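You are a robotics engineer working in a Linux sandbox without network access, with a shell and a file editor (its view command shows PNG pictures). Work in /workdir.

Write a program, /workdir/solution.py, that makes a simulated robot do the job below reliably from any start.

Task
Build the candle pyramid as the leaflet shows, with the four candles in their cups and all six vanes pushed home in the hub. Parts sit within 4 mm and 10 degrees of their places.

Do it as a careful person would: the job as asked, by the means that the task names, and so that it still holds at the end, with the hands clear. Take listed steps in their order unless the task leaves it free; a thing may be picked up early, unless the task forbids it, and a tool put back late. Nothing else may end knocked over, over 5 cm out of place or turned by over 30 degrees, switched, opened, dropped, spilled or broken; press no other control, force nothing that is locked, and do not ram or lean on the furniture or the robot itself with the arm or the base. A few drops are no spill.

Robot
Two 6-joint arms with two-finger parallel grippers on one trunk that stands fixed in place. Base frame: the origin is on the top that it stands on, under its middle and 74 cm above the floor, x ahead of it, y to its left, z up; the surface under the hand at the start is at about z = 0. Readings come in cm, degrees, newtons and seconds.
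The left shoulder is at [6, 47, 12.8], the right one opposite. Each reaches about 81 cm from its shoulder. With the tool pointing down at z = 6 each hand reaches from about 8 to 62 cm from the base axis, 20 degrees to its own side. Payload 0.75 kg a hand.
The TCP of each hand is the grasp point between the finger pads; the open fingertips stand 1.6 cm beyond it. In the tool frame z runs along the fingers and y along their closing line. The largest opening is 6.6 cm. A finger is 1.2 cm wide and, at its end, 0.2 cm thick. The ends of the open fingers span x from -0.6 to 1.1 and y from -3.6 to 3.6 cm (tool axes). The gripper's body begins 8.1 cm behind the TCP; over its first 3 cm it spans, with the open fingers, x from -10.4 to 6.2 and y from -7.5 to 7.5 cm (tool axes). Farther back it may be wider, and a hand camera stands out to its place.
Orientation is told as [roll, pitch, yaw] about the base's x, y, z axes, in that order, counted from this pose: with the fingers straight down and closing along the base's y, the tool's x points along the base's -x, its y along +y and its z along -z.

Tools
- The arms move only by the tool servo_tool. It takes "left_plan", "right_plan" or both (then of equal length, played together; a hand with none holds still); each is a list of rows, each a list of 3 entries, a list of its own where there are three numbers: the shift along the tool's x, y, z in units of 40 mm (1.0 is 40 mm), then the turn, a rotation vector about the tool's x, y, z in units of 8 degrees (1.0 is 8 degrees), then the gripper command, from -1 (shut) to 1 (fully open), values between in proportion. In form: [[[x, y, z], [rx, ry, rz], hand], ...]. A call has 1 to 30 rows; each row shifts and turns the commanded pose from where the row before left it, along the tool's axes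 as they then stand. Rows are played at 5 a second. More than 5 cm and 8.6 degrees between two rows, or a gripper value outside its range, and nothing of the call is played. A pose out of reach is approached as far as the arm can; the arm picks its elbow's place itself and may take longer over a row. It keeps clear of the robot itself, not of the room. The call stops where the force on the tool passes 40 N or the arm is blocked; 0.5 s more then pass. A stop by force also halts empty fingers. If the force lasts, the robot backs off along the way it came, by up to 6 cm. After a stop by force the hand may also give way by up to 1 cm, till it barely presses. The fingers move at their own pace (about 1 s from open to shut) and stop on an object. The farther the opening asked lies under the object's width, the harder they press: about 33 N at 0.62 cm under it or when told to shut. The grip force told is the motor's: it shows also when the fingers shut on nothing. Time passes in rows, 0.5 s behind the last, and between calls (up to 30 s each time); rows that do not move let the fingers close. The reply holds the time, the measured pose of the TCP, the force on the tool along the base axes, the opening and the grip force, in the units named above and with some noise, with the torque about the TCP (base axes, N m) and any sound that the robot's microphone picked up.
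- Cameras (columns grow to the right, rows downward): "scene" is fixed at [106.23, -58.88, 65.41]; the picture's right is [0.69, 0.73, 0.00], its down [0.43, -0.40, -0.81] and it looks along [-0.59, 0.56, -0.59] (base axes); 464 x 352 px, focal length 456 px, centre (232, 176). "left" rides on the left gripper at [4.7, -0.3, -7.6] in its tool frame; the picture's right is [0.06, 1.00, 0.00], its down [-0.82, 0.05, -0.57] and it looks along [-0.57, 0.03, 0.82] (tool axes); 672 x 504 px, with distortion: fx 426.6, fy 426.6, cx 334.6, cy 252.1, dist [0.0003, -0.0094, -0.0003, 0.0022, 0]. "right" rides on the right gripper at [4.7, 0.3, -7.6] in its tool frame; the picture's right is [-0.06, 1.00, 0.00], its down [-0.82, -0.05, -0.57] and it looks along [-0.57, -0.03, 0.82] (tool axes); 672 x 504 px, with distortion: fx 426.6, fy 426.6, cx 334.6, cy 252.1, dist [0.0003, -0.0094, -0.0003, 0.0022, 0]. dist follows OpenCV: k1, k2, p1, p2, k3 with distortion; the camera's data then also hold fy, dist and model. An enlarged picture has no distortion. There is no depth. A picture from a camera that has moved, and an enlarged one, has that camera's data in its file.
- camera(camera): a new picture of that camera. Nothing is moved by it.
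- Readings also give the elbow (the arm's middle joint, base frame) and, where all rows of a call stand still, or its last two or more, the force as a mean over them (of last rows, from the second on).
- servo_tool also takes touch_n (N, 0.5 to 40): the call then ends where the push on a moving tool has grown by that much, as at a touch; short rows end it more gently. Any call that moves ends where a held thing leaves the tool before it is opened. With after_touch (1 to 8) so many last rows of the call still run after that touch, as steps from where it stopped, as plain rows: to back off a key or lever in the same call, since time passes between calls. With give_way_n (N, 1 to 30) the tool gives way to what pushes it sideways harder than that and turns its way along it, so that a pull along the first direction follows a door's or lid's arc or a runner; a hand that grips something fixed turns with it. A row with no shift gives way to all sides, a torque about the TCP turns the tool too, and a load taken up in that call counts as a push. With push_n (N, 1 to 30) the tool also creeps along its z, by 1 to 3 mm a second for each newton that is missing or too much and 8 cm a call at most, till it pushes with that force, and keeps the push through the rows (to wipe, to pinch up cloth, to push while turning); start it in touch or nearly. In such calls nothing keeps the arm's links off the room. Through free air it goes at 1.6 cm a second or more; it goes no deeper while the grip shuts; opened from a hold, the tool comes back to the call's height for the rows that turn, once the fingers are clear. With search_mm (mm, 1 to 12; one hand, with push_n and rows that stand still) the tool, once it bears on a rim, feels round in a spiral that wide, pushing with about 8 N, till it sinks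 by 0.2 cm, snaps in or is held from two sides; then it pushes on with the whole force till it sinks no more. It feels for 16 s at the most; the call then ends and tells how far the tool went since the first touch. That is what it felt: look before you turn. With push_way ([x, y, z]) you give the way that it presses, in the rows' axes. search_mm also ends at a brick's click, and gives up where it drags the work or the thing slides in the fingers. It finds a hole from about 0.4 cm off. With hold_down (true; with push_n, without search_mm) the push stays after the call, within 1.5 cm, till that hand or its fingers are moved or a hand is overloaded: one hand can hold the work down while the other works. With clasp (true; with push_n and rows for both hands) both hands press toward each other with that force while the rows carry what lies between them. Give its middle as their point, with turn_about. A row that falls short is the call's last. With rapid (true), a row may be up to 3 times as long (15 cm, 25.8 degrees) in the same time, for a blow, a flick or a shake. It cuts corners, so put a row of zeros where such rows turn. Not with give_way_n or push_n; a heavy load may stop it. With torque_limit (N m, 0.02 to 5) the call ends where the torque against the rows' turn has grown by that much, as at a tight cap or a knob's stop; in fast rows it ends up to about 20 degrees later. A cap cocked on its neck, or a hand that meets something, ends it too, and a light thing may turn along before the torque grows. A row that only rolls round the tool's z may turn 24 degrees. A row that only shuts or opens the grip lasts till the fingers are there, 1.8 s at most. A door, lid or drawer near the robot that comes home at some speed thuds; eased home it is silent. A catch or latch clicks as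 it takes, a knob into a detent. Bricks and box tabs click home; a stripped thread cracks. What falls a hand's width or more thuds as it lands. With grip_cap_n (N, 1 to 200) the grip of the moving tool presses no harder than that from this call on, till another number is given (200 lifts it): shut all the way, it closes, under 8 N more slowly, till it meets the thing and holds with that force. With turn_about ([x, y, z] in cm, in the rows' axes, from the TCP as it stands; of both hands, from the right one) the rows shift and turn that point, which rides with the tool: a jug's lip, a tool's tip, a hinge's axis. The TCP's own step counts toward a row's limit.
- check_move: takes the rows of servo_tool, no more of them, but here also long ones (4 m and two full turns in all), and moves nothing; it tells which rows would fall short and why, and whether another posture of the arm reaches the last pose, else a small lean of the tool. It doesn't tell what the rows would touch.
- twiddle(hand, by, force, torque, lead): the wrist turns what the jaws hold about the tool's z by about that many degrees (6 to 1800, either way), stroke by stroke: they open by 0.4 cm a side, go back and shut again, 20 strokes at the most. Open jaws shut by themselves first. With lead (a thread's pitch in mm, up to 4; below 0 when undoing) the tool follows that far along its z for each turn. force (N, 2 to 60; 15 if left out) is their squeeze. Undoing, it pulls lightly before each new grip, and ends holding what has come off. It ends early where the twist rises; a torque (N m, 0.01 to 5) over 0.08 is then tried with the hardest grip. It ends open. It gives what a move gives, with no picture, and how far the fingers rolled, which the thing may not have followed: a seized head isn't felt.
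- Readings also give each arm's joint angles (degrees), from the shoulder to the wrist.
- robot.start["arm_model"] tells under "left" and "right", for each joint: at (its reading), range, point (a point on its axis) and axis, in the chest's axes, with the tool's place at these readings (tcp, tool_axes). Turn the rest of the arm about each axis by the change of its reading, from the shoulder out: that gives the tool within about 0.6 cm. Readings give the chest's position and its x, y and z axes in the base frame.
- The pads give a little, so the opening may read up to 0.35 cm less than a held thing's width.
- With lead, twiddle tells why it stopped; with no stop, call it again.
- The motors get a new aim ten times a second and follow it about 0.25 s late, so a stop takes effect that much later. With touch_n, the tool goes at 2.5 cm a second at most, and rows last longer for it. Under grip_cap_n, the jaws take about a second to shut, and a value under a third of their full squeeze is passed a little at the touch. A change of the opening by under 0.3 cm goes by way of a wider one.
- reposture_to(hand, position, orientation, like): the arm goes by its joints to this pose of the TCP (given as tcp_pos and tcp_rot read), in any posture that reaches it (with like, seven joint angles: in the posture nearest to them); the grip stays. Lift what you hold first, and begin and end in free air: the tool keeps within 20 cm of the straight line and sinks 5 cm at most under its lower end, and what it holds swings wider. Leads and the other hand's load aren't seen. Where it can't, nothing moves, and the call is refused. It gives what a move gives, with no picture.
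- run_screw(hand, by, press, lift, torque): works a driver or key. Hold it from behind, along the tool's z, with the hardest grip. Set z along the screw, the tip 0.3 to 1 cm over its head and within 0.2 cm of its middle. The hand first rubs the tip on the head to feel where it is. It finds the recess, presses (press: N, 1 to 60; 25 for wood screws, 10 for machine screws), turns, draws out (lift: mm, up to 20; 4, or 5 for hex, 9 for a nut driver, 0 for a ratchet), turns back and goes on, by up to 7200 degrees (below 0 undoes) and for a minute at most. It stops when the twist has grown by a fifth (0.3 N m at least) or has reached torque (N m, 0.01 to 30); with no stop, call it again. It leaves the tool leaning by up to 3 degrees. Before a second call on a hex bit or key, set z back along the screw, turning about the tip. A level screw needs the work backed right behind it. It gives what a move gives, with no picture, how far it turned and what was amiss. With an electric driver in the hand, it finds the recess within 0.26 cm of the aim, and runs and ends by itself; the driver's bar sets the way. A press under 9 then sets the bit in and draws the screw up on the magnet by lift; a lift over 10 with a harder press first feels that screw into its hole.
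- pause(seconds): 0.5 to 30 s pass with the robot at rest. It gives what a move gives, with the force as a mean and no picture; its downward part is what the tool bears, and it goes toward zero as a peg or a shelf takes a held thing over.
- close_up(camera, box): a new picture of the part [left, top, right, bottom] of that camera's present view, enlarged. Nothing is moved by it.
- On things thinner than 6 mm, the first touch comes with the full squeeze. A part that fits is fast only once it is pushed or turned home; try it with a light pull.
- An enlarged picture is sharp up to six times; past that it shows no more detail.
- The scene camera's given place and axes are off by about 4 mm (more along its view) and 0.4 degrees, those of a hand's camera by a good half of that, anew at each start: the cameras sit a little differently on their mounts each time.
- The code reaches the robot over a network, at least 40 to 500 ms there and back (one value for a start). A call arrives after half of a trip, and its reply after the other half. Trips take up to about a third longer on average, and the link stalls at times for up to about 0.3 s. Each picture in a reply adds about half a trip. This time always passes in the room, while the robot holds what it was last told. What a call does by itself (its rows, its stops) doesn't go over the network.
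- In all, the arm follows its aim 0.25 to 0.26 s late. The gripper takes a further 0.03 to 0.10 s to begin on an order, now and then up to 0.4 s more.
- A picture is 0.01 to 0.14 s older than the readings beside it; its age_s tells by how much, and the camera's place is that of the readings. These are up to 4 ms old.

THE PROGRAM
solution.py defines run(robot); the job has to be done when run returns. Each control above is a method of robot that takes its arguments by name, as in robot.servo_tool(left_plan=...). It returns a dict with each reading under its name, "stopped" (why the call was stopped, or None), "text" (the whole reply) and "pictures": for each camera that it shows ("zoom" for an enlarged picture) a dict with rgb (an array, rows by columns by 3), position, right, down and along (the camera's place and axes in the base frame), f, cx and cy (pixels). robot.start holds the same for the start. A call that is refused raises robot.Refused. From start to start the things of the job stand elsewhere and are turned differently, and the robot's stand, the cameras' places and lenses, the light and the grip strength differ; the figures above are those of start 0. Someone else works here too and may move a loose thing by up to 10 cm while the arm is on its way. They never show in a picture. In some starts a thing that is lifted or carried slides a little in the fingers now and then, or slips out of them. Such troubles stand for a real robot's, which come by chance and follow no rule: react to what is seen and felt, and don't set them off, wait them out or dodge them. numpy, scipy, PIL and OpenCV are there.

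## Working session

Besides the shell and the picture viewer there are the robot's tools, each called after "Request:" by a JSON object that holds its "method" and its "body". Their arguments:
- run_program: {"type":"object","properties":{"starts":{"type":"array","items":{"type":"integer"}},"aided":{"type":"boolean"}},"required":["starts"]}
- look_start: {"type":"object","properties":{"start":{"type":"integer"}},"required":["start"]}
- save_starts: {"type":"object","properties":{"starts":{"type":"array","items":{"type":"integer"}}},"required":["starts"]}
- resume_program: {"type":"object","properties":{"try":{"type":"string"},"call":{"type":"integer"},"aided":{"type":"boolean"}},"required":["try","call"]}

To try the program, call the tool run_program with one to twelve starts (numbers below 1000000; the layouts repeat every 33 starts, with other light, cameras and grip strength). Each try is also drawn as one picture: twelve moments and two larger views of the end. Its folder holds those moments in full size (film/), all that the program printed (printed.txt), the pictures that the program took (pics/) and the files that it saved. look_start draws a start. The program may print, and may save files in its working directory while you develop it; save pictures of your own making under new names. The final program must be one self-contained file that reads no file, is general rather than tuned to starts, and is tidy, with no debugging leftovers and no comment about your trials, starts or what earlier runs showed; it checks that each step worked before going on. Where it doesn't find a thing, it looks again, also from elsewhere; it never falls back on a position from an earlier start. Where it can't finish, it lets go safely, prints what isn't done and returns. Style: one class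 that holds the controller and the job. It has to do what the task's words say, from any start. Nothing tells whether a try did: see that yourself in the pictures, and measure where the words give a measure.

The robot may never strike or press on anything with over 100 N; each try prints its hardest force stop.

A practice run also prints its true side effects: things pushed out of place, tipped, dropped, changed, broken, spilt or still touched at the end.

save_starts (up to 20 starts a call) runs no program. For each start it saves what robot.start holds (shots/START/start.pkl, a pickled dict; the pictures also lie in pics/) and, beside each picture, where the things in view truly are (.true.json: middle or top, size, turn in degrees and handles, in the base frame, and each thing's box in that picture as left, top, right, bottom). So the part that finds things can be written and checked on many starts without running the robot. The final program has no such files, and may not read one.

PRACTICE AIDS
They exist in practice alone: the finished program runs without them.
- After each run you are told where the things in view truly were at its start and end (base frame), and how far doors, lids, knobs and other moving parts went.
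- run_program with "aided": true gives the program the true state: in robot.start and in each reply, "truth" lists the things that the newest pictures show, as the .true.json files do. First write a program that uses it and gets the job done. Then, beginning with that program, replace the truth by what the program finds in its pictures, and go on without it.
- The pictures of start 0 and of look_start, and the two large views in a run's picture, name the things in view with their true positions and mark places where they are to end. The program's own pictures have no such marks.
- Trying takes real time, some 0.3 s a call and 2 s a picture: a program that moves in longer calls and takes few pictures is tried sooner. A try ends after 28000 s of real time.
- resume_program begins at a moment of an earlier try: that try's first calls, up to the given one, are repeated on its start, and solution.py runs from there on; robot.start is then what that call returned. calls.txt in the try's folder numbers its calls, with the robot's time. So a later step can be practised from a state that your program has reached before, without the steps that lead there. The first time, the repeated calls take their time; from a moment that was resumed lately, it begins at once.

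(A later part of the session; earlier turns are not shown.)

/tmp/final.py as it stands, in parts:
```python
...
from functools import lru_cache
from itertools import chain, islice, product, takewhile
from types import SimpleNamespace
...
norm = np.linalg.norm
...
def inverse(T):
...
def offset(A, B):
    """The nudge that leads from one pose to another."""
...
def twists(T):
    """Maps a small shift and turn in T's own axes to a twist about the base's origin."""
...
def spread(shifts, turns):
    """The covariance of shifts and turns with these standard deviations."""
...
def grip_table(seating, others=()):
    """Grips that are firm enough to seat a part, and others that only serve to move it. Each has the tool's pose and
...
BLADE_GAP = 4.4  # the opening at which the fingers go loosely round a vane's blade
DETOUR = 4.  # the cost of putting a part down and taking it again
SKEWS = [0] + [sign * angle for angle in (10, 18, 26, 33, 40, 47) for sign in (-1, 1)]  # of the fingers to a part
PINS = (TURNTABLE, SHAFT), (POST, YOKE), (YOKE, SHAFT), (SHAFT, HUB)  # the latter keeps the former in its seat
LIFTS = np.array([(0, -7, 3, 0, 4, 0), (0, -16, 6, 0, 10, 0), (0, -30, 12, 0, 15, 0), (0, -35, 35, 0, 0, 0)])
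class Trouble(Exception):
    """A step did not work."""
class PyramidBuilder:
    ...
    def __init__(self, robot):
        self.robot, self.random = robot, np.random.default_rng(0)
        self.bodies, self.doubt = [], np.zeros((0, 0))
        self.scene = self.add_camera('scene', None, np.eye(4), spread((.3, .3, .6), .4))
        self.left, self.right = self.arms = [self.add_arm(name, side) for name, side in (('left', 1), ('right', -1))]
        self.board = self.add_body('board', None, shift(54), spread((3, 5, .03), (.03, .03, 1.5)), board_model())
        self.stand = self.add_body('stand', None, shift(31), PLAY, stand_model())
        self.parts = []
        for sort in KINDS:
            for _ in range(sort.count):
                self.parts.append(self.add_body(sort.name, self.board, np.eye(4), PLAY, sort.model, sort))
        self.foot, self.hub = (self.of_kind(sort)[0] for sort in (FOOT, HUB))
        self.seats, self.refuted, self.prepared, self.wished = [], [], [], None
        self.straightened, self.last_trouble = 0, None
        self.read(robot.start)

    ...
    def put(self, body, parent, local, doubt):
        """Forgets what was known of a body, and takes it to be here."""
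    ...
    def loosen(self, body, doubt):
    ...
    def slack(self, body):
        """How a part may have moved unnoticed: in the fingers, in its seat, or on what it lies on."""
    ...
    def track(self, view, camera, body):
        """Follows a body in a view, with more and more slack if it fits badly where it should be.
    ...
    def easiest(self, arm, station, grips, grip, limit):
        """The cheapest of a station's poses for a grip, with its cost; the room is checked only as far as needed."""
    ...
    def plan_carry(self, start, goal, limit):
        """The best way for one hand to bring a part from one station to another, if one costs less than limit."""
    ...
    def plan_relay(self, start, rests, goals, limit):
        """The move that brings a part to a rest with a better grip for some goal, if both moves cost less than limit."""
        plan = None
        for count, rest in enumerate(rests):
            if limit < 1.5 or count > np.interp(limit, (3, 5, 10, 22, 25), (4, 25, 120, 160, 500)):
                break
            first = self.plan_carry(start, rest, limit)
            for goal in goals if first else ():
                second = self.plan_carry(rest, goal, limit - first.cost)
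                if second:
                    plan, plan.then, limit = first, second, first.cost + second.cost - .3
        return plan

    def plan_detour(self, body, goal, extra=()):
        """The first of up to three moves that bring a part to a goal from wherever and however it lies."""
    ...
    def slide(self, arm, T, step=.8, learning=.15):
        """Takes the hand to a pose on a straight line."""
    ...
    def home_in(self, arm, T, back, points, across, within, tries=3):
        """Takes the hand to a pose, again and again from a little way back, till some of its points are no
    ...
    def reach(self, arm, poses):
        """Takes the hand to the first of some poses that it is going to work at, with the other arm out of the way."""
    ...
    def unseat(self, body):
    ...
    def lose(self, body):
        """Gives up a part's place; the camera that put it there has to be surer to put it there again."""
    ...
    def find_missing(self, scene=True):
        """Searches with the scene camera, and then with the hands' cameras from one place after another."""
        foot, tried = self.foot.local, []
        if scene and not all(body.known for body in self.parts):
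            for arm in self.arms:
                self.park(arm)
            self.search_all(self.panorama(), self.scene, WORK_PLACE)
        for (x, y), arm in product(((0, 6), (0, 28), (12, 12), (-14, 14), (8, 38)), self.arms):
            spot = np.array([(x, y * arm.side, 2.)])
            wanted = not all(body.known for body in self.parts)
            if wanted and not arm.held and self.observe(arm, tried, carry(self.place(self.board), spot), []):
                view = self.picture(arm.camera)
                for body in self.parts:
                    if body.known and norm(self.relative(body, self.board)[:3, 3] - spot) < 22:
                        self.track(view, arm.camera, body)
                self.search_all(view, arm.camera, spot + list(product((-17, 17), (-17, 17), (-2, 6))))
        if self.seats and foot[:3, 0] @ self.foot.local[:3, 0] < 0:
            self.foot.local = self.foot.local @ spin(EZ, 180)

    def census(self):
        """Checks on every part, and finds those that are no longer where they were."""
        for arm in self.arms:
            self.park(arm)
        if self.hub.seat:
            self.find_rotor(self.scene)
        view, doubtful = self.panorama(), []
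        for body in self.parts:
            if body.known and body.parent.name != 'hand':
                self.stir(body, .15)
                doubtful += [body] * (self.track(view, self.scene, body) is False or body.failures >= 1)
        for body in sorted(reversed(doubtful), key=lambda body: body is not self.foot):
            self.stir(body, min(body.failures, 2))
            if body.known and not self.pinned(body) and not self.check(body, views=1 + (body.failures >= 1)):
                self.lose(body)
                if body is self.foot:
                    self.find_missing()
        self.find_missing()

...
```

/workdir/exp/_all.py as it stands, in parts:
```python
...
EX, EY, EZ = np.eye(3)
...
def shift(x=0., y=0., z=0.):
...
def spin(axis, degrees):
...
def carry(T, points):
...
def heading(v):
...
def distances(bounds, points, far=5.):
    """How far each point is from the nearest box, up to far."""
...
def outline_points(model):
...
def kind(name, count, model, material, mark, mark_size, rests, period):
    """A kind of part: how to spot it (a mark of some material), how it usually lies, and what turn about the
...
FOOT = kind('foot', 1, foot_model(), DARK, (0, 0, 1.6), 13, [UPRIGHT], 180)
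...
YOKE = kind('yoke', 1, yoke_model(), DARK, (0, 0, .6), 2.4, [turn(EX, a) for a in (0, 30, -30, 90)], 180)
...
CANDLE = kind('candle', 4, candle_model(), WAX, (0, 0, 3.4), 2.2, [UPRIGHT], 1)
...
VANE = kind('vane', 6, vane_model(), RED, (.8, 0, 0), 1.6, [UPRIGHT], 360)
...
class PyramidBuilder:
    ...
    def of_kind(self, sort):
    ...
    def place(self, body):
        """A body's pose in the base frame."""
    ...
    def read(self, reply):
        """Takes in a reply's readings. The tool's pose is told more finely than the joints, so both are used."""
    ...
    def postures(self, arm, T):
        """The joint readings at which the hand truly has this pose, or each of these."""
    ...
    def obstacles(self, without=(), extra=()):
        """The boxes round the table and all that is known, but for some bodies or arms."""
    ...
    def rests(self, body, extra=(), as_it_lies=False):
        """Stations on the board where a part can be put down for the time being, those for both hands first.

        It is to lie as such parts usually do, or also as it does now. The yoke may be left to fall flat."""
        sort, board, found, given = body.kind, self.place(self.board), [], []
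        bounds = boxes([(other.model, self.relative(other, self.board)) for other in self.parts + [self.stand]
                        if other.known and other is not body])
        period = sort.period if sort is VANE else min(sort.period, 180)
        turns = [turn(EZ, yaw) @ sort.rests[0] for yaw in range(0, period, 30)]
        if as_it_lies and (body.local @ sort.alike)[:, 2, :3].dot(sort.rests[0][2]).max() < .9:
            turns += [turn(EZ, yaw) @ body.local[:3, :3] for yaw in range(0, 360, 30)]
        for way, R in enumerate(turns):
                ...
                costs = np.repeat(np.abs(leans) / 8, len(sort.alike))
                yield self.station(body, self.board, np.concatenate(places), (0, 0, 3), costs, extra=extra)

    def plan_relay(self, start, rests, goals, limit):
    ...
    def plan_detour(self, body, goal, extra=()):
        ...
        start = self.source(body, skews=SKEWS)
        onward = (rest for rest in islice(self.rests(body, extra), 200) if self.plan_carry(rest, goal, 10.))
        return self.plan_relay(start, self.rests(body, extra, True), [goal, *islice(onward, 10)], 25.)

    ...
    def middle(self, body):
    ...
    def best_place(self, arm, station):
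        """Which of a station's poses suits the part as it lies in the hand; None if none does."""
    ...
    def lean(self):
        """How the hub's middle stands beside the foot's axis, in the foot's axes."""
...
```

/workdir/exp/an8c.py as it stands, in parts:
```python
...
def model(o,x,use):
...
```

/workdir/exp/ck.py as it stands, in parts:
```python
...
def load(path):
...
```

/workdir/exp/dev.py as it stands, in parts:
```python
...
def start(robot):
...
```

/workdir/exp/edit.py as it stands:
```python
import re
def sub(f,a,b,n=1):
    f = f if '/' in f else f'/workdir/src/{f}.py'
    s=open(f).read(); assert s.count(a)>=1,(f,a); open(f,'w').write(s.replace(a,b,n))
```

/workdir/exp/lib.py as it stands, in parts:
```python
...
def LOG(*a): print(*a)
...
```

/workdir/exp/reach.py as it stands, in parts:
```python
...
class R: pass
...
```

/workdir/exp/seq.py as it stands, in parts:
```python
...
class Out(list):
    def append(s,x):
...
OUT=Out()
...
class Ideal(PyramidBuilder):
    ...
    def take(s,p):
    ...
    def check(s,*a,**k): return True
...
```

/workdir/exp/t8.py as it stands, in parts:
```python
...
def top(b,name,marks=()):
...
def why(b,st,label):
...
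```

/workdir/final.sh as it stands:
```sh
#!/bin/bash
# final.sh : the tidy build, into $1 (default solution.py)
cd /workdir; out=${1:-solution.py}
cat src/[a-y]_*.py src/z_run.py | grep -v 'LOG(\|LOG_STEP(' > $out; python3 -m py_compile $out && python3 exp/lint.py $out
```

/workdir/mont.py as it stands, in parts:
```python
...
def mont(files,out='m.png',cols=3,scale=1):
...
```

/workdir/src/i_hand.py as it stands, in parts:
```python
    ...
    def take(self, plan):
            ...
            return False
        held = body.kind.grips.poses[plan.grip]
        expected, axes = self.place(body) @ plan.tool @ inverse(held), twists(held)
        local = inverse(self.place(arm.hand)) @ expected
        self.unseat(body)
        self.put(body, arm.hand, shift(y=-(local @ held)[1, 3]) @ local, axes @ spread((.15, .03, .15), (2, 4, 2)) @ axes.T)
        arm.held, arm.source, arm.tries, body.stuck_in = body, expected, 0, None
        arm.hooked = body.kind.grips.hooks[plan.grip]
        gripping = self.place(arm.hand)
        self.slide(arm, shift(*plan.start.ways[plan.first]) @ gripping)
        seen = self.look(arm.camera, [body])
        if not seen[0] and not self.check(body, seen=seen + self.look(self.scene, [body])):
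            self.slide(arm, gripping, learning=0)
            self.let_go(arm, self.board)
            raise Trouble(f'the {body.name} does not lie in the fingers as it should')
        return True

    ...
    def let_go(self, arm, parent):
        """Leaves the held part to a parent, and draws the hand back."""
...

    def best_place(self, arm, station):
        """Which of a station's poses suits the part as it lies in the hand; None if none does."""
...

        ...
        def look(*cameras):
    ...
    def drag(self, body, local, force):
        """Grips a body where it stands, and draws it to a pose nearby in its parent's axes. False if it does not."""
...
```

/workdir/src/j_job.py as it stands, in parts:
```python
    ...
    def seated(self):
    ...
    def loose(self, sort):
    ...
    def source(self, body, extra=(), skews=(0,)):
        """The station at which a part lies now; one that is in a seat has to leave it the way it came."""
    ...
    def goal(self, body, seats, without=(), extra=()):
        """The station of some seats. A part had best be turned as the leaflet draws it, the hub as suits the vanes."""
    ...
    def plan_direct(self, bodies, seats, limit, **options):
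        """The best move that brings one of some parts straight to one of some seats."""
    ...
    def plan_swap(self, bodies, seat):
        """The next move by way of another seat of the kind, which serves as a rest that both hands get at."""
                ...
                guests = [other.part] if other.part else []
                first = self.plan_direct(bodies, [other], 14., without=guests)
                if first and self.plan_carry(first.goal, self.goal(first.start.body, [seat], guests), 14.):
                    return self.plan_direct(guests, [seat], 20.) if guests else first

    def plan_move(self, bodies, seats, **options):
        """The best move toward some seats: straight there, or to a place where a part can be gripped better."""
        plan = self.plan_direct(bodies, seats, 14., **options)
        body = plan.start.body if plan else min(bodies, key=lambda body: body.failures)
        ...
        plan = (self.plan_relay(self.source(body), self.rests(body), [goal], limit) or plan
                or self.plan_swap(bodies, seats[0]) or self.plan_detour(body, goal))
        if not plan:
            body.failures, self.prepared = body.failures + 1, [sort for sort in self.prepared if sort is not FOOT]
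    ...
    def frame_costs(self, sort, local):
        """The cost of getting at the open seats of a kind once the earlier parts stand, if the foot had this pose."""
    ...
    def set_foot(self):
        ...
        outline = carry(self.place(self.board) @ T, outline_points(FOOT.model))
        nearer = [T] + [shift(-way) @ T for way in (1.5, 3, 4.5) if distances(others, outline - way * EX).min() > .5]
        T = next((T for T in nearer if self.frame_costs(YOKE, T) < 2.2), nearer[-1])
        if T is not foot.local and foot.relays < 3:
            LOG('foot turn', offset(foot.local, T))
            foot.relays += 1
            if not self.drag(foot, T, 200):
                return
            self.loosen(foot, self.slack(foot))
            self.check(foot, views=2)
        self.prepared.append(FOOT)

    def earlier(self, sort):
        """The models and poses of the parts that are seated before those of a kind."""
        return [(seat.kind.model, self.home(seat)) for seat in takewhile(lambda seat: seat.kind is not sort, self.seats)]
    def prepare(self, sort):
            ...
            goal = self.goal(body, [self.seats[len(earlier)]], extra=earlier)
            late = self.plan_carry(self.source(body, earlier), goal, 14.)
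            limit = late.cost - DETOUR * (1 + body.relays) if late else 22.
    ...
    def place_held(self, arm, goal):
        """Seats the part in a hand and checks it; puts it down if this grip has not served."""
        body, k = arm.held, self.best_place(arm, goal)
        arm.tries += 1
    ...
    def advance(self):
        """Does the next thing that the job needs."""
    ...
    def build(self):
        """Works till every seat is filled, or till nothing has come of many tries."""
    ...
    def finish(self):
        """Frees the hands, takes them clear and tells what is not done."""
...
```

View /workdir/m.png

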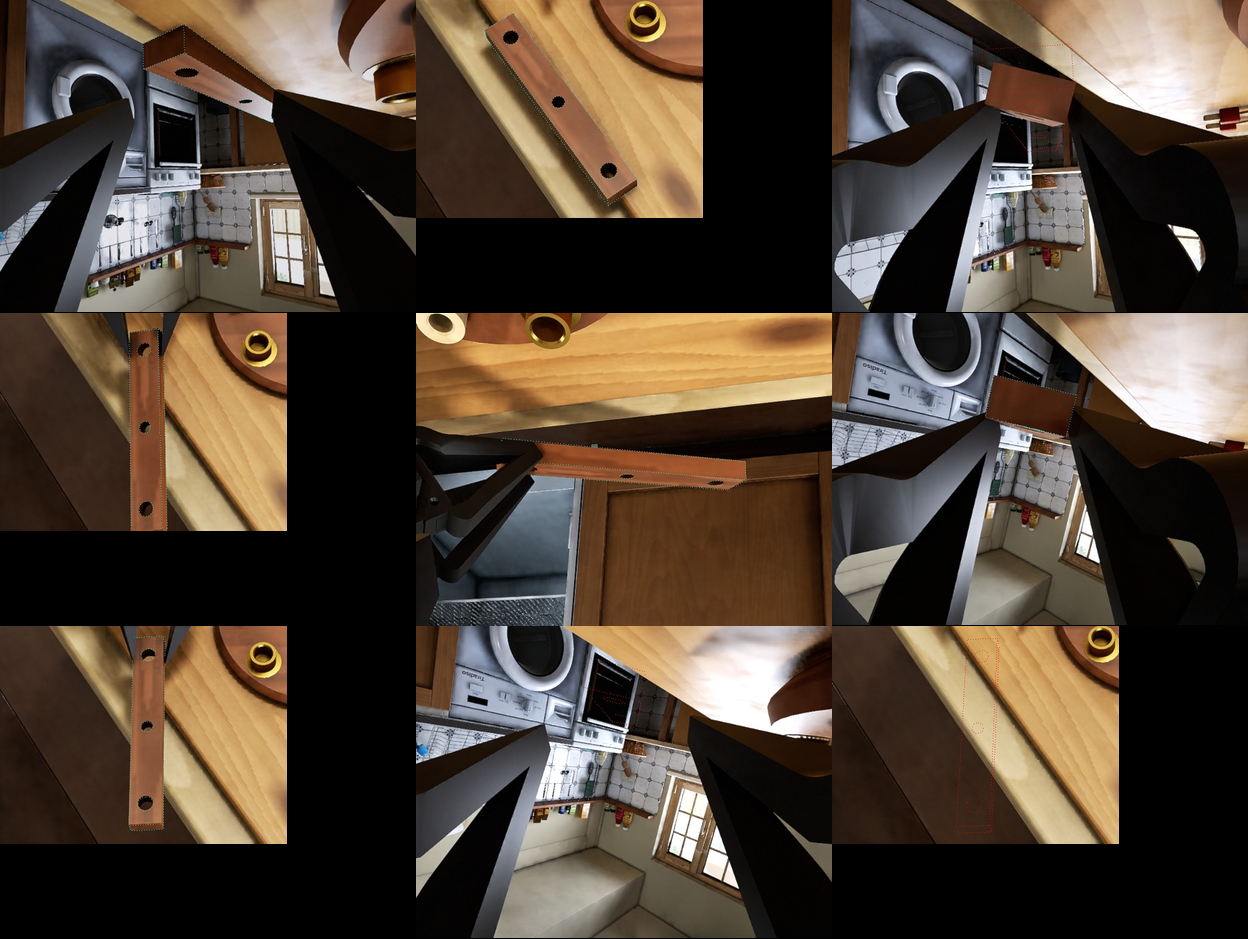

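```bash
cd /workdir/exp; cat ck.py; cat > t31.py <<'E'
import sys; sys.argv=['x']
exec(open('seq.py').read())
import ck,collections
os.chdir('/workdir/exp')
b=ck.load(sorted(glob.glob('../runs/034_start85/ck_0022*'))[0]); b.__class__=Ideal; b.robot=R(); b.robot.Refused=Trouble; t0=time.time()
lib.LOG_STEP=lambda b:0; lib.LOG=lambda *a:0; b.reply=collections.defaultdict(float)
def co(plan):
    global P; P=plan; raise KeyboardInterrupt
b.carry_out=co
try:
    for _ in range(3): b.advance()
except KeyboardInterrupt: pass
y=P.start.body; arm=P.arm; print('foot',b.place(b.foot)[:3,3],'board',b.board.local[:3,3]); print('plan',P.cost,P.start.skews[P.first],'grip',y.kind.grips.poses[P.grip].round(2),'goal',P.goal.poses[P.last].round(2), 'q',b.postures(arm,P.goal.poses[P.last]@y.kind.grips.poses[P.grip]))
b.take(P); L=y.local.copy()
for a in (0,3,6,10,15,-3,-6,-10,-15):
    y.local=shift(.3,0,1)@spin(EY,a)@shift(-.3,0,-1)@L
    n=[i for i,st in enumerate(chain([P.goal],islice(b.rests(y),200))) if b.best_place(arm,st) is not None]
    print(a,'ends z',carry(b.place(y),[(-7.8,0,0),(7.8,0,0)])[:,2].round(1),n[:10],len(n))
E
timeout 560 python3 t31.py
```

```text
from lib import *
import lib,io
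exec(open('/workdir/exp/dev.py').read().replace("def LOG(*a):","def _LOG(*a):"),lib.__dict__)
from lib import *
def load(path):
    return lib.restore(path,None)
foot [53.55 -7.61  1.39] board [52.12 -4.92 -0.01]
plan 7.485363662242889 -33 grip [[ 0.64  0.   -0.77  6.26]
 [ 0.   -1.    0.   -0.  ]
 [-0.77 -0.   -0.64  2.17]
 [ 0.    0.    0.    1.  ]] goal [[-0.    1.   -0.   38.13]
 [-1.   -0.   -0.   -2.87]
 [-0.    0.    1.    1.39]
 [ 0.    0.    0.    1.  ]] q [  36.02   24.72  110.4    74.79   38.91 -115.37]
0 ends z [4.4 4.4] [0, 1, 2, 4, 6, 11, 14, 16, 17, 20] 14
3 ends z [3.7 4.5] [0, 1, 2, 4, 6, 11, 13, 14, 16, 17] 13
6 ends z [3.  4.6] [0, 2, 4, 6, 11, 13, 16, 17, 20, 24] 10
10 ends z [2.1 4.8] [0, 2, 4, 6, 11, 16, 17, 20, 24, 36] 10
15 ends z [1. 5.] [] 0
-3 ends z [5.2 4.3] [0, 1, 2, 4, 6, 11, 14, 16, 17, 20] 15
-6 ends z [5.9 4.2] [0, 1, 2, 4, 6, 7, 9, 11, 14, 16] 19
-10 ends z [6.8 4.1] [0, 1, 2, 3, 4, 6, 7, 8, 9, 11] 22
-15 ends z [8.  3.9] [0, 1, 2, 3, 4, 5, 6, 7, 8, 9] 26
```

```bash
cd /workdir; grep -v "home_in\|doubt\|look\|TRUTH\|seen\|^.* in \[" runs/034_start127/log.txt | cut -c1-150 | sed 's/np.float[0-9]*//g' | awk 'NR>4' | grep -v "moved\|STEP" | head -90
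```

```text
[19 42s] group (0.78, (0.7))
[20 42s] group (0.8, (0.6))
[22 48s] group (0.89, (0.7))
[22 48s] foot turn [ 0.    0.    0.    0.   -0.   -0.24]
[28 89s] gripped foot 2.09 2.2 33.3 0
[34 98s] prepare yoke None ('left', (2.4), 'right', (19.1))
[40 135s] gripped yoke 2.31 2.4 33.3 0
[51 150s] prepare yoke None ('left', (1.8), 'right', (19.0))
[57 180s] gripped yoke 2.29 2.4 33.3 0
[68 190s] prepare yoke None ('left', (1.8), 'right', (19.0))
[74 221s] gripped yoke 2.29 2.4 33.1 0
[85 231s] prepare yoke None ('left', (1.9), 'right', (19.0))
[85 231s] prepare hub 0.92 None
[85 231s] plan turntable right 0.77 direct
[91 269s] gripped turntable 1.64 1.78 33.0 0
[103 289s] peck turntable 1 [0.28 0.07] [1.0, 0.3, 2.1]
[115 296s] MISFIT tu0.2
[115 296s] plan post right 2.38 direct
[122 319s] LOST post [ 64.16 -32.23   2.21]
[122 319s] TROUBLE the post is not where it was
[148 336s] plan post right 2.08 direct
[157 363s] gripped post 1.48 1.58 32.9 0
[170 387s] peck post 1.3 [0.65 0.09] [-2.2, -0.7, 2.4]
[182 395s] MISFIT po0.2
[182 395s] plan post right 7.87 relay
[190 423s] gripped post 1.47 1.58 29.5 -40
[203 448s] plan post right 2.88 direct
[209 457s] gripped post 1.51 1.58 32.8 0
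[220 475s] peck post 1.3 [1.05 0.2 ] [-1.3, -0.6, 5.2]
[223 479s] peck post 1.3 [1.02 0.17] [-0.5, -0.2, 6.1]
[234 488s] peck post 1.3 [0.66 0.  ] [1.1, -0.3, 2.5]
[246 495s] MISFIT tu0.2 po0.1 po0.1
[246 495s] plan yoke left 1.93 relay
[252 529s] gripped yoke 2.29 2.4 33.4 0
[263 539s] plan yoke left 1.82 relay
[269 569s] gripped yoke 2.28 2.4 32.9 0
[280 579s] plan yoke left 1.83 relay
[286 610s] gripped yoke 2.26 2.4 33.3 0
[297 620s] plan yoke left 1.84 relay
[303 651s] gripped yoke 2.29 2.4 32.7 0
[314 661s] plan yoke left 1.84 relay
[320 694s] gripped yoke 2.29 2.4 33.0 0
[331 704s] plan yoke left 1.82 relay
[337 734s] gripped yoke 2.27 2.4 32.7 0
[348 744s] plan yoke left 1.8 relay
[354 774s] gripped yoke 2.26 2.4 32.9 0
[365 784s] plan yoke left 1.79 relay
[371 814s] gripped yoke 2.25 2.4 32.8 0
[382 824s] plan yoke left 1.81 relay
[388 856s] gripped yoke 2.27 2.4 33.1 0
[399 866s] plan yoke left 1.81 relay
[405 896s] gripped yoke 2.27 2.4 33.2 0
[416 906s] plan yoke left 1.79 relay
[422 940s] gripped yoke 2.29 2.4 33.4 0
[433 950s] plan yoke left 1.84 relay
[439 982s] gripped yoke 2.27 2.4 32.9 0
[450 992s] plan yoke left 1.81 relay
[456 1027s] gripped yoke 2.26 2.4 32.9 0
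[467 1037s] plan yoke left 1.87 relay
[473 1070s] gripped yoke 2.27 2.4 33.0 0
[484 1080s] plan yoke left 1.84 relay
[490 1110s] gripped yoke 2.29 2.4 32.4 0
[501 1121s] plan yoke left 1.82 relay
[507 1151s] gripped yoke 2.29 2.4 32.8 0
```

```bash
cd /workdir/exp; cat > t32.py <<'E'
import sys; A=sys.argv[1:]; sys.argv=['x']
exec(open('seq.py').read())
import ck,collections
os.chdir('/workdir/exp')
b=ck.load(sorted(glob.glob(f'../runs/{A[0]}/ck_*'))[0]); b.__class__=Ideal; b.robot=R(); b.robot.Refused=Trouble; t0=time.time()
T0=b.foot.local; print(b.place(b.foot)[:3,3],heading(b.place(b.foot)[:3,0]),b.stand.local[:3,3])
others = b.obstacles([b.foot, b.board, *b.arms])
for way in (0,2,4):
    print('pull',way,'room',distances(others, carry(b.place(b.board) @ T0, outline_points(FOOT.model)) - way * EX).min().round(1),' '.join(f'{a:+d}:c{b.frame_costs(CANDLE,T):.0f}/y{b.frame_costs(YOKE,T):.1f}' for a in eval(A[1]) for T in [shift(-way)@T0@spin(EZ,a)]),f'{time.time()-t0:.0f}s',flush=True)
E
(timeout 560 python3 t32.py 034_start127 "(0,-4,-8,-11,-14,-18,-22)" & timeout 560 python3 t32.py 034_start127 "(6,12,18,24)"; wait); cd ..;  grep -v "home_in\|doubt\|look\|seen\|^.* in \[" runs/034_start68/log.txt | cut -c1-190 | sed 's/np.float[0-9]*//g' | awk -F'[][ ]' '$2>455' | grep -v "moved\|STEP\|TRUTH hub.*vane.*| $" | head -70
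```

```text
[53.12 -6.51  1.39] 69.38736223045794 [38.47 -3.47  0.04]
pull 0 room 1.4 +6:c20/y0.6 +12:c8/y0.7 +18:c5/y1.0 +24:c3/y1.3 20s
[53.12 -6.51  1.39] 69.38736223045794 [38.47 -3.47  0.04]
pull 0 room 1.4 +0:c20/y0.4 -4:c20/y0.3 -8:c8/y0.3 -11:c6/y0.2 -14:c4/y0.2 -18:c3/y0.2 -22:c2/y0.2 34s
pull 2 room 1.4 +6:c9/y0.3 +12:c5/y0.4 +18:c3/y0.7 +24:c2/y0.9 41s
pull 4 room 1.4 +6:c7/y0.2 +12:c3/y0.3 +18:c2/y0.3 +24:c2/y0.4 64s
pull 2 room 1.4 +0:c13/y0.3 -4:c7/y0.2 -8:c5/y0.2 -11:c3/y0.2 -14:c3/y0.2 -18:c2/y0.2 -22:c2/y0.2 79s
pull 4 room 1.4 +0:c6/y0.2 -4:c3/y0.2 -8:c3/y0.2 -11:c4/y0.2 -14:c4/y0.2 -18:c2/y0.2 -22:c2/y0.2 125s
[458 717s] MISFIT hu0.0 va0.5
[458 717s] plan vane left 0.09 direct
[464 727s] gripped vane 1.32 1.4 25.5 0
[477 748s] peck vane 1.3 [0.82 0.09] [9.8, -11.6, 4.1]
[492 760s] peck vane 1.3 [0.74 0.16] [8.0, -10.1, 2.1]
[507 772s] peck vane 1.3 [0.83 0.1 ] [8.5, -11.9, 3.8]
[522 784s] peck vane 1.3 [0.72 0.12] [8.4, -10.9, 3.8]
[534 790s] MISFIT hu0.1 va0.4
[534 790s] plan vane left 0.06 direct
[540 803s] gripped vane 1.3 1.4 25.7 0
[552 820s] peck vane 1.3 [0.83 0.17] [-10.2, 5.3, -4.5]
[565 830s] peck vane 1.3 [0.84 0.11] [-10.3, 5.5, -3.8]
[578 839s] peck vane 1.3 [0.77 0.04] [-11.2, 6.7, -3.6]
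[590 845s] MISFIT hu0.3 va0.5
[590 845s] plan vane left 0.08 direct
[590 845s] turn -70.0 left
[598 865s] rotor [0.75] -134.85
[598 865s] plan vane left 0.08 direct
[604 878s] gripped vane 1.28 1.4 25.9 0
[615 895s] peck vane 1.3 [0.79 0.02] [8.2, -9.5, 2.9]
[626 904s] peck vane 1.3 [1.02 0.11] [7.9, -9.1, 2.9]
[639 914s] peck vane 1.3 [0.99 0.05] [2.5, -1.7, 2.1]
[650 924s] peck vane 1.3 [1.   0.04] [7.8, -9.9, 3.8]
[663 933s] peck vane 1.3 [0.86 0.09] [4.9, -5.5, 4.0]
[680 943s] MISFIT hu0.0 va0.4
[680 943s] TROUBLE no hand can bring the vane to its seat
[683 959s] rotor [1.28] -136.93
[694 967s] TROUBLE no hand can bring the vane to its seat
[696 977s] rotor [1.4] -137.13
[711 991s] TROUBLE no hand can bring the vane to its seat
[714 1007s] rotor [1.2] -136.96
[727 1015s] TROUBLE no hand can bring the vane to its seat
[729 1025s] rotor [1.28] -137.01
[742 1032s] TROUBLE no hand can bring the vane to its seat
[744 1042s] rotor [1.28] -137.01
[757 1050s] TROUBLE no hand can bring the vane to its seat
```

```bash
cd /workdir/exp; cat > t33.py <<'E'
import sys; sys.argv=['x']
from t8 import *
b=load(sorted(glob.glob('../runs/034_start68/ck_0680*'))[0])
print('stand',b.stand.local[:3,3],heading(b.stand.local[:3,0]),'board',b.board.local[:3,3],'foot',b.place(b.foot)[:3,3],'lean',b.lean())
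for v in b.of_kind(VANE):
    print(v.known,bool(v.seat),b.middle(v),b.place(v)[:3,0],b.place(v)[:3,2],v.failures)
for v in b.loose(VANE): why(b,b.source(v),'take')
mont([top(b,'68')],'/workdir/m.png',1,1)
E
timeout 500 python3 t33.py; grep "TRUTH" ../runs/034_start68/log.txt | head -1 | cut -c1-900;  grep "LOST\|adopt" ../runs/034_start68/log.txt
```

```text
stand [36.06  3.38  0.07] -1.7734863030024293 board [57.24  5.89 -0.01] foot [50.8   7.43  1.38] lean [-0.03 -0.71]
True True [55.19 12.35 21.12] [0.71 0.7  0.02] [ 0.3  -0.34  0.89] 0
True True [46.44  3.99 21.53] [-0.73 -0.68  0.09] [-0.32  0.45  0.83] 0
True False [50.19 19.53  2.09] [-1.   -0.01  0.  ] [0. 0. 1.] 1
True True [49.46 14.04 20.95] [-0.23  0.97 -0.01] [0.5  0.13 0.86] 0
True True [45.04  9.86 21.22] [-0.96  0.28  0.04] [0.18 0.51 0.84] 0
True False [50.19 19.55  2.11] [-1.   -0.01  0.  ] [0. 0. 1.] 0
take left rough 0 ok 0 seating 0 []
take right rough 0 ok 0 seating 0 []
take left rough 0 ok 0 seating 0 []
take right rough 0 ok 0 seating 0 []
[19 52s] TRUTH foot d[ 0.25  0.21 -0.03] | turntable d[0.35 0.07 0.  ] | post d[ 0.39  0.02 -0.  ] | post d[ 0.38  0.09 -0.01] | yoke d[0.27 0.11 0.08] | shaft d[ 0.38  0.15 -0.01] | candle d[ 0.34  0.03 -0.01] | candle d[ 0.3   0.07 -0.01] | candle d[ 0.39  0.04 -0.01] | candle d[ 0.34  0.09 -0.01] | hub d[ 0.37  0.11 -0.17] | vane d[0.06 6.51 0.01] | vane d[0.05 0.31 0.  ] | vane d[ 0.11  0.24 -0.01] | vane d[0.1  0.29 0.  ] | vane d[0.11 0.29 0.  ] | vane d[0.12 0.26 0.  ] | 
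[13 15s] candle adopt False 0.83
[13 15s] yoke adopt True 0.78
[13 15s] hub adopt True 0.86
```

```bash
cd /workdir/exp; cat > t34.py <<'E'
import sys; sys.argv=['x']
from ck import *
for f in sorted(glob.glob('../runs/034_start68/ck_*'))[:20]:
    b=load(f); print(f[-14:],' '.join(f'{b.middle(v)[0]:.0f},{b.middle(v)[1]:.1f}/{np.sqrt(np.diag(b.doubt)[v.columns][:3]).max():.2f}' for v in b.of_kind(VANE)))
E
python3 t34.py | head -5; grep -n "look.*vane" ../runs/034_start68/log.txt | head -5 | cut -c1-330
```

```text
/ck_0019_0.pkl 64,32.3/0.15 50,38.4/0.17 50,19.7/0.12 64,26.1/0.14 50,32.2/0.15 50,19.8/0.12
/ck_0048_1.pkl 64,32.1/0.15 50,38.2/0.17 50,19.5/0.12 64,25.9/0.13 50,32.0/0.15 50,19.6/0.12
/ck_0078_2.pkl 64,32.1/0.15 50,38.2/0.17 50,19.5/0.12 64,25.9/0.13 50,32.0/0.15 50,19.6/0.12
/ck_0113_3.pkl 64,32.1/0.15 50,38.2/0.17 50,19.5/0.12 64,25.9/0.13 50,32.0/0.15 50,19.6/0.12
/ck_0147_4.pkl 64,32.1/0.15 50,38.2/0.17 50,19.6/0.12 64,25.9/0.13 50,32.0/0.15 50,19.6/0.12
6:[14 15s]   look left f427 hand+.98/z1.6/s1.0 foot+.93/z.6/s.1 yoke+.89/z3.9/s.9 vane+.93/z2.4/s.8 vane+.95/z3.2/s.8 vane+.88/z1.2/s.8 vane+.94/z1.0/s.8 vane+.95/z.8/s.9 vane+.89/z3.5/s.9
8:[16 43s]   look left f427 hand+.97/z.9/s1.0 foot+.90/z2.3/s.7 turn+.81/z2.3/s.5 post+.79/z1.5/s.8 post+.80/z.5/s.7 yoke+.90/z3.0/s.9 shaf+.86/z.6/s.4 hub?.64/z1.6/s.1 vane+.95/z1.7/s.9 vane+.94/z.7/s.5 vane+.96/z1.0/s.8 vane+.95/z1.3/s.7
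12:[19 52s]   look right f427 hand+.95/z.9/s1.0 foot+.92/z1.8/s.7 turn+.90/z1.5/s.6 yoke+.88/z.8/s.9 vane+.91/z1.2/s.9 vane+.82/z.9/s.9 vane+.76/z.3/s.2 vane+.91/z.7/s.9 vane+.87/z.7/s.9 vane+.71/z.7/s.3
433:[407 664s]   look left f427 vane+.95/z1.0/s.7
434:[408 664s]   look scene f2455 vane+.93/z1.4/s.9
```

```bash
cd /workdir; awk -F'[][ ]' '$2<95' runs/034_start69/log.txt | grep -v "home_in\|doubt\|STEP\|group" | sed 's/np.float[0-9]*//g' | grep "yoke" | sed 's/\(foot\|turn\|post\|shaf\|cand\|vane\|hub\|hand\)[-+?][^ ]* *//g' | cut -c1-140 | head -40; grep -B14 -A12 "TROUBLE" runs/034_start74/log.txt | grep -v "home_in\|doubt\|STEP" | cut -c1-140
```

```text
[17 15s] yoke adopt True 0.69
[18 15s]   look left f427 yoke-.60/z1.1/s.7 
[20 61s]   look left f427 yoke-.45/z2.0/s.9 
[21 61s]   look right f427 yoke-.50/z2.9/s.9 
[23 68s]   look right f427 yoke-.45/z2.4/s.9 
[23 68s] TRUTH foot d[ 0.15  0.05 -0.01] | turntable d[ 0.12 -0.02  0.03] | post d[ 0.1  -0.05 -0.01] | post d[ 0.11 -0.02  0.  ] | yoke d[ 
[23 68s] prepare yoke None ('right', (3.5), 'right', (0.5))
[25 82s]   look right f427 yoke-.36/z3.7/s.9
[26 82s]   look scene f2552 yoke-.60/z.6/s.9
[28 87s]   look right f663 yoke-.39/z3.9/s.9
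[28 87s] LOST yoke [66.14 -0.88  3.19]
[28 87s] TROUBLE the yoke is not where it was
[55 102s] yoke adopt True 0.72
[55 102s] prepare yoke None ('left', (14.0), 'right', (0.4))
[58 146s]   look left f427 yoke-.30/z1.0/s.9
[59 146s]   look scene f2553 yoke-.62/z.4/s.9
[61 152s]   look left f1030 yoke-.53/z5.4/s.9
[61 152s] LOST yoke [65.26  1.22  1.09]
[61 152s] TROUBLE the yoke is not where it was
[86 160s] yoke adopt True 0.92
[86 160s] prepare yoke None ('right', (4.1), 'right', (0.5))
[89 196s]   look right f427 yoke+.86/z.3/s.9
[90 196s]   look scene f2553 yoke+.88/z.3/s.9
[93 204s] gripped yoke 2.29 2.4 29.0 0
[569 917s] TRUTH hub [43.7, -8.0, 20.6] t3 d[ 0.33 -0.12 -0.01] | vane [38.9, -4.3, 21.3] t88 d[ 0.2  -0.11 -0.03] | 
[569 917s] MISFIT hu0.0 va0.6
[569 917s] plan vane left 0.16 direct
[569 917s] turn 67.9 right
[577 945s] rotor [0.76] 84.56
[577 945s]   look scene f1334 hub+.80/z2.3/s.6 vane+.84/z1.2/s.8 vane+.92/z1.3/s.6 vane+.68/z3.0/s.7
[577 945s] plan vane left 0.16 direct
[579 954s]   look left f427 vane-.05/z1.9/s.7
[580 954s]   look scene f2243 vane-.05/z2.0/s.8
[582 958s]   look left f709 vane-.05/z.8/s.8
[582 958s] LOST vane [59.56 24.11  2.1 ]
[582 958s] TROUBLE the vane is not where it was
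[585 970s] rotor [1.15] 84.49
[585 970s]   look scene f1334 hub+.83/z1.3/s.6 vane+.91/z1.1/s.8 vane+.98/z1.0/s.6 vane+.83/z2.9/s.7
[597 970s]   look scene f414 foot+.87/z.7/s.5 turn+.76/z.4/s.5 post+.87/z1.1/s.4 post+.88/z1.2/s.5 yoke+.90/z2.8/s.7 shaf+.87/z.6/s.4 cand+.
[609 970s] plan vane left 0.74 direct
[611 990s]   look left f427 vane+.92/z.6/s.7
[612 990s]   look scene f2379 vane+.91/z1.1/s.8
[612 990s] moved [0.   0.01 0.  ] [ 0.04 -0.03 -0.28]
[615 996s] gripped vane 1.27 1.4 25.2 0
```

```bash
cd /workdir; python3 - <<'E'
exec(open('/workdir/exp/edit.py').read())
sub('i_hand','''        held = body.kind.grips.poses[plan.grip]
        expected, axes = self.place(body) @ plan.tool @ inverse(held), twists(held)
        local = inverse(self.place(arm.hand)) @ expected
        self.unseat(body)
        self.put(body, arm.hand, shift(y=-(local @ held)[1, 3]) @ local, axes @ spread((.15, .03, .15), (2, 4, 2)) @ axes.T)
        arm.held, arm.source, arm.tries, body.stuck_in = body, expected, 0, None
        arm.hooked = body.kind.grips.hooks[plan.grip]
        gripping = self.place(arm.hand)
''','''        held, gripping = body.kind.grips.poses[plan.grip], self.place(arm.hand)
        expected, axes = self.place(body) @ plan.tool @ inverse(held), twists(held)
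        local, swung = inverse(gripping) @ expected, bool(plan.start.skews[plan.first])
        arm.source = [] if swung or body.seat or body.stuck_in else [self.station(body, None, expected[None], (0, 0, 3))]
        arm.gripped, arm.hooked = shift(y=-(local @ held)[1, 3]) @ local, body.kind.grips.hooks[plan.grip]
        self.unseat(body)
        self.put(body, arm.hand, arm.gripped, axes @ spread((.15, .03, .15), (2, 4, 2)) @ axes.T)
        arm.held, arm.tries, body.stuck_in = body, 0, None
''')
sub('i_hand','''            self.slide(arm, gripping, learning=0)
            self.let_go(arm, self.board)
            raise Trouble''','''            if swung:
                self.put_down(arm)
            else:
                self.slide(arm, gripping, learning=0)
                self.let_go(arm, self.board)
            raise Trouble''')
s=open('src/i_hand.py').read()
a=s.index('    def best_place('); b=s.index('        self.let_go(arm, self.board)\n        body.finder = None')
s=s[:a]+'''    def best_place(self, arm, station, local):
        """Which of a station's poses suits a part that lies so in the hand; None if none does."""
        grips = grip_table([[(inverse(local), (0, 0, 0, 1), arm.gap, arm.release, 0, arm.hooked)]])
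        grips.least = 0
        k, cost = self.easiest(arm, station, grips, 0, 30)
        return k if cost < 30 else None

    def choose_rest(self, arm, stations):
        """The pose at which to leave the held part, and whether it has to be lowered as it was gripped."""
        for station in chain(stations, islice(self.rests(arm.held), 200), arm.source):
            for local in (arm.held.local, arm.gripped):
                k = self.best_place(arm, station, local)
                if k is not None:
                    return station.poses[k], local is not arm.held.local
        raise Trouble(f'there is no place to put the {arm.held.name} down')

    def put_down(self, arm, stations=()):
        """Puts the held part down at the first of these stations that suits, or else at any free place.

        One that has tipped too far in the fingers tips back as it lands."""
        body, (T, tipped) = arm.held, self.choose_rest(arm, stations)

        def hand(height):
            return shift(z=height) @ T @ inverse(arm.gripped if tipped else body.local)

        droop = np.subtract(*(carry(U, body.model.corners)[:, 2].min() for U in (T, hand(0) @ body.local)))
        self.reach(arm, [hand(3 + max(droop, 0)), hand(0)])
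        self.loosen(body, self.slack(body) / 3)
        self.loosen(self.board, spread((0, 0, .03), 0))
        for camera in (arm.camera, self.scene):
            self.look(camera, [body])
        LOG('put down', tipped, droop, np.degrees(offset(arm.gripped, body.local)[3:]))
        self.home_in(arm, hand(.6), EZ / 2, [(0, 0, 0)], np.eye(3), .3, tries=2)
        self.slide(arm, hand(-.25), .3, learning=0)
        if tipped:
            self.put(body, arm.hand, arm.gripped, self.slack(body))
'''+s[b:]
open('src/i_hand.py','w').write(s)
sub('j_job','body, k = arm.held, self.best_place(arm, goal)','body, k = arm.held, self.best_place(arm, goal, arm.held.local)')
sub('d_state','''DETOUR = 4.  # the cost of putting a part down and taking it again
''','''DETOUR = 4.  # the cost of putting a part down and taking it again
AWKWARD = 14.  # the cost above which a move is avoided
''')
sub('f_plan','second = self.plan_carry(rest, goal, limit - first.cost)','second = self.plan_carry(rest, goal, min(limit - first.cost, AWKWARD - 1))')
sub('j_job','first = self.plan_direct(bodies, [other], 14., without=guests)','first = self.plan_direct(bodies, [other], AWKWARD, without=guests)')
sub('j_job','self.goal(first.start.body, [seat], guests), 14.):','self.goal(first.start.body, [seat], guests), AWKWARD):')
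sub('j_job','plan = self.plan_direct(bodies, seats, 14., **options)','plan = self.plan_direct(bodies, seats, AWKWARD + 3 * max(body.relays for body in bodies), **options)')
sub('j_job','''or self.plan_swap(bodies, seats[0]) or self.plan_detour(body, goal))''','''or self.plan_swap(bodies, seats[0]) or self.plan_detour(body, goal)
                or self.plan_direct(bodies, seats, 2 * AWKWARD, **options))''')
sub('j_job','late = self.plan_carry(self.source(body, earlier), goal, 14.)','late = self.plan_carry(self.source(body, earlier), goal, AWKWARD)')
s=open('src/j_job.py').read()
a=s.index('        nearer = [T] + ['); b=s.index('    def earlier(')
s=s[:a]+'''        nearer = [T] + [shift(-way) @ T for way in (1.5, 3, 4.5)
                        if self.pulled + way < 4.6 and distances(others, outline - way * EX).min() > .5]
        T = next((T for T in nearer if self.frame_costs(YOKE, T) < 2.2), nearer[-1])
        if T is foot.local or foot.relays >= 3:
            return self.prepared.append(FOOT)
        LOG('foot turn', offset(foot.local, T))
        way, foot.relays = norm(offset(foot.local, T)[:3]), foot.relays + 1
        if self.drag(foot, T, 200):
            self.pulled += way
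            self.loosen(foot, self.slack(foot))
            self.check(foot, views=2)

'''+s[b:]
open('src/j_job.py','w').write(s)
sub('d_state','self.straightened, self.last_trouble = 0, None','self.pulled, self.straightened, self.last_trouble = 0., 0, None')
sub('h_find','''        foot, tried = self.foot.local, []
''','''        foot, tried = self.foot.local, []
        for pair in combinations(self.parts, 2):
            first, twin = sorted(pair, key=lambda body: body.parent is self.board)
            if first.known and twin.known and first.kind is twin.kind and norm(self.middle(first) - self.middle(twin)) < .7:
                self.lose(twin)
''')
sub('h_find','''"""Searches with the scene camera, and then with the hands' cameras from one place after another."""''','''"""Searches with the scene camera, and then with the hands' cameras from one place after another.

        Two parts at one place are one that was counted twice."""''')
sub('a_geom','from itertools import chain, islice, product, takewhile','from itertools import chain, combinations, islice, product, takewhile')
sub('h_find','''                doubtful += [body] * (self.track(view, self.scene, body) is False or body.failures >= 1)
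''','''                if self.track(view, self.scene, body) is False or body.failures >= 1:
                    doubtful.append(body)
''')
E
./final.sh /tmp/final.py; cd exp; sed -i 's/b.best_place(arm,st) is/b.best_place(arm,st,y.local) is/' t31.py; cat >> t31.py <<'E'
y.local=shift(.3,0,1)@spin(EY,15)@shift(-.3,0,-1)@L; lib.LOG=print; b.put_down(arm,[P.goal]); print(OUT,b.place(y).round(2))
E
sed -i 's/for a in (0,3,6,10,15,-3,-6,-10,-15)/for a in (15,)/' t31.py
cat > t35.py <<'E'
import sys; A=sys.argv[1:]; sys.argv=['x']
exec(open('seq.py').read())
import ck,collections
os.chdir('/workdir/exp')
b=ck.load(sorted(glob.glob(f'../runs/{A[0]}'))[0]); b.__class__=Ideal; b.robot=R(); b.robot.Refused=Trouble; t0=time.time(); b.pulled=0
lib.LOG_STEP=lambda b:0; lib.LOG=lambda *a:0; b.reply=collections.defaultdict(float)
if A[1:]: exec(A[1])
b.build(); b.finish(); print(' '.join(OUT), time.time()-t0)
E
(timeout 560 python3 t31.py | tail -9 & timeout 570 python3 t35.py '034_start127/ck_0034*' 'b.prepared.clear()'; wait)
```

```text
unused globals ['run']
unused methods Record []
unused methods Trouble []
unused methods PyramidBuilder []
unused fields []
2581 lines; long: []
 [-0.    0.    1.    1.39]
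 [ 0.    0.    0.    1.  ]] q [  36.02   24.72  110.4    74.79   38.91 -115.37]
15 ends z [1. 5.] [] 0
put down True 3.4451030493437877 [ -0. -15.   0.]
  home_in [-0. -0. -0.]
['yoR7>k-33'] [[-0.    1.   -0.   38.13]
 [-1.   -0.   -0.   -2.87]
 [-0.    0.    1.    1.39]
 [ 0.    0.    0.    1.  ]]
Not done: yoke, shaft, candle, candle, candle, candle, hub, vane, vane, vane, vane, vane, vane. Last trouble: None.
foot-8 0.0 yoL5> yoR4>h yoR4>h tuR1 poR2 poR2 yoR4>h yoR4>h yoR4>h yoR4>h yoR4>h yoR4>h yoR4>h yoR4>h yoR4>h yoR4>h yoR4>h yoR4>h yoR4>h yoR4>h yoR4>h yoR4>h 433.54851150512695
```

```bash
cd /workdir; python3 - <<'E'
exec(open('/workdir/exp/edit.py').read())
sub('f_plan','''                yield self.station(body, self.board, np.concatenate(places), (0, 0, 3), costs, extra=extra)
''','''                rest = self.station(body, self.board, np.concatenate(places), (0, 0, 3), costs, extra=extra)
                rest.settled = self.station(body, self.board, places[0], (0, 0, 3), extra=extra) if leans[1:] else rest
                yield rest
''')
sub('f_plan','second = self.plan_carry(rest, goal, min','second = self.plan_carry(rest.settled, goal, min')
sub('f_plan','if self.plan_carry(rest, goal, 10.))','if self.plan_carry(rest.settled, goal, 10.))')
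E
cd exp; cat > dbg1.py <<'E'
co=b.carry_out
def carry_out(p):
    def d(p): return f"{p.arm.name[0]}{p.cost:.1f} from {p.start.poses[p.first][:3,3].round(1)} y{heading(p.start.poses[p.first][:3,0]):.0f} z{p.start.poses[p.first][2,2]:.1f} k{p.start.skews[p.first]} h{int(p.start.body.kind.grips.hooks[p.grip])} to {p.goal.poses[p.last][:3,3].round(1)} y{heading(p.goal.poses[p.last][:3,0]):.0f} z{p.goal.poses[p.last][2,2]:.1f}"
    print(p.start.body.name,d(p),'|| then '+d(p.then) if hasattr(p,'then') else '',round(time.time()-t0),flush=True)
    if len(b.seated())>3 or len(OUT)>9: raise SystemExit
    return co(p)
b.carry_out=carry_out; b.prepared.clear()
E
timeout 570 python3 t35.py '034_start127/ck_0034*' 'exec(open("dbg1.py").read())'
```

```text
turntable r1.1 from [ 73.3 -21.9   1.4] y-12 z1.0 k0 h0 to [52.8 -6.3  3. ] y54 z1.0  59
post r2.4 from [ 64.2 -25.4   2.2] y59 z0.0 k0 h0 to [56.5 -1.3  3.1] y-126 z1.0  60
post r2.4 from [ 59.1 -25.5   2.2] y-95 z0.0 k0 h0 to [ 49.1 -11.3   3.1] y54 z1.0  62
Not done: yoke, shaft, candle, candle, candle, candle, hub, vane, vane, vane, vane, vane, vane. Last trouble: no hand can bring the yoke to its seat.
foot-8 0.0 tuR1 poR2 poR2 TROUBLE:no hand can bring the yoke to its seat TROUBLE:no hand can bring the yoke to its seat TROUBLE:no hand can bring the yoke to its seat TROUBLE:no hand can bring the yoke to its seat TROUBLE:no hand can bring the yoke to its seat 234.2198133468628
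```

```bash
cd /workdir/exp; cat > dbg2.py <<'E'
from t8 import top,why
b.foot.local=b.foot.local@spin(EZ,-8); y=b.of_kind(YOKE)[0]; e=b.earlier(YOKE)
goal=b.goal(y,[b.seats[3]],extra=e); why(b,goal,'goal'); why(b,b.source(y),'take')
print('board',b.board.local[:3,3])
n=0
for i,r in enumerate(b.rests(y,e)):
    p=b.plan_carry(r.settled,goal,20.)
    if p: print(i,r.poses[0][:2,3].round(1),round(heading(r.poses[0][:3,0])),p.arm.name,round(p.cost,1),end=' | ');n+=1
print('total',i,n,time.time()-t0)
mont([top(b,'127')],'/workdir/m.png',1,1); raise SystemExit
E
timeout 570 python3 t35.py '034_start127/ck_0034*' 'exec(open("dbg2.py").read())'
```

```text
goal left rough 28 ok 0 seating 0 []
goal right rough 615 ok 561 seating 353 [(np.float64(0.0), 294, True), (np.float64(0.0), 306, True), (np.float64(0.0), 318, True)]
take left rough 233 ok 200 seating 80 [(np.float64(0.8), 346, True), (np.float64(0.8), 712, False), (np.float64(0.9), 334, True)]
take right rough 0 ok 0 seating 0 []
board [57.02 -0.77  0.  ]
45 [67.  -3.2] 60 right 2.9 | 50 [67.1 -9.2] 60 right 1.5 | 52 [67.1 -6.2] 60 right 1.6 | 65 [64.1 -9.2] 60 right 1.7 | 68 [ 65.6 -12.2] 30 right 0.3 | total 84 5 13.623329162597656
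```

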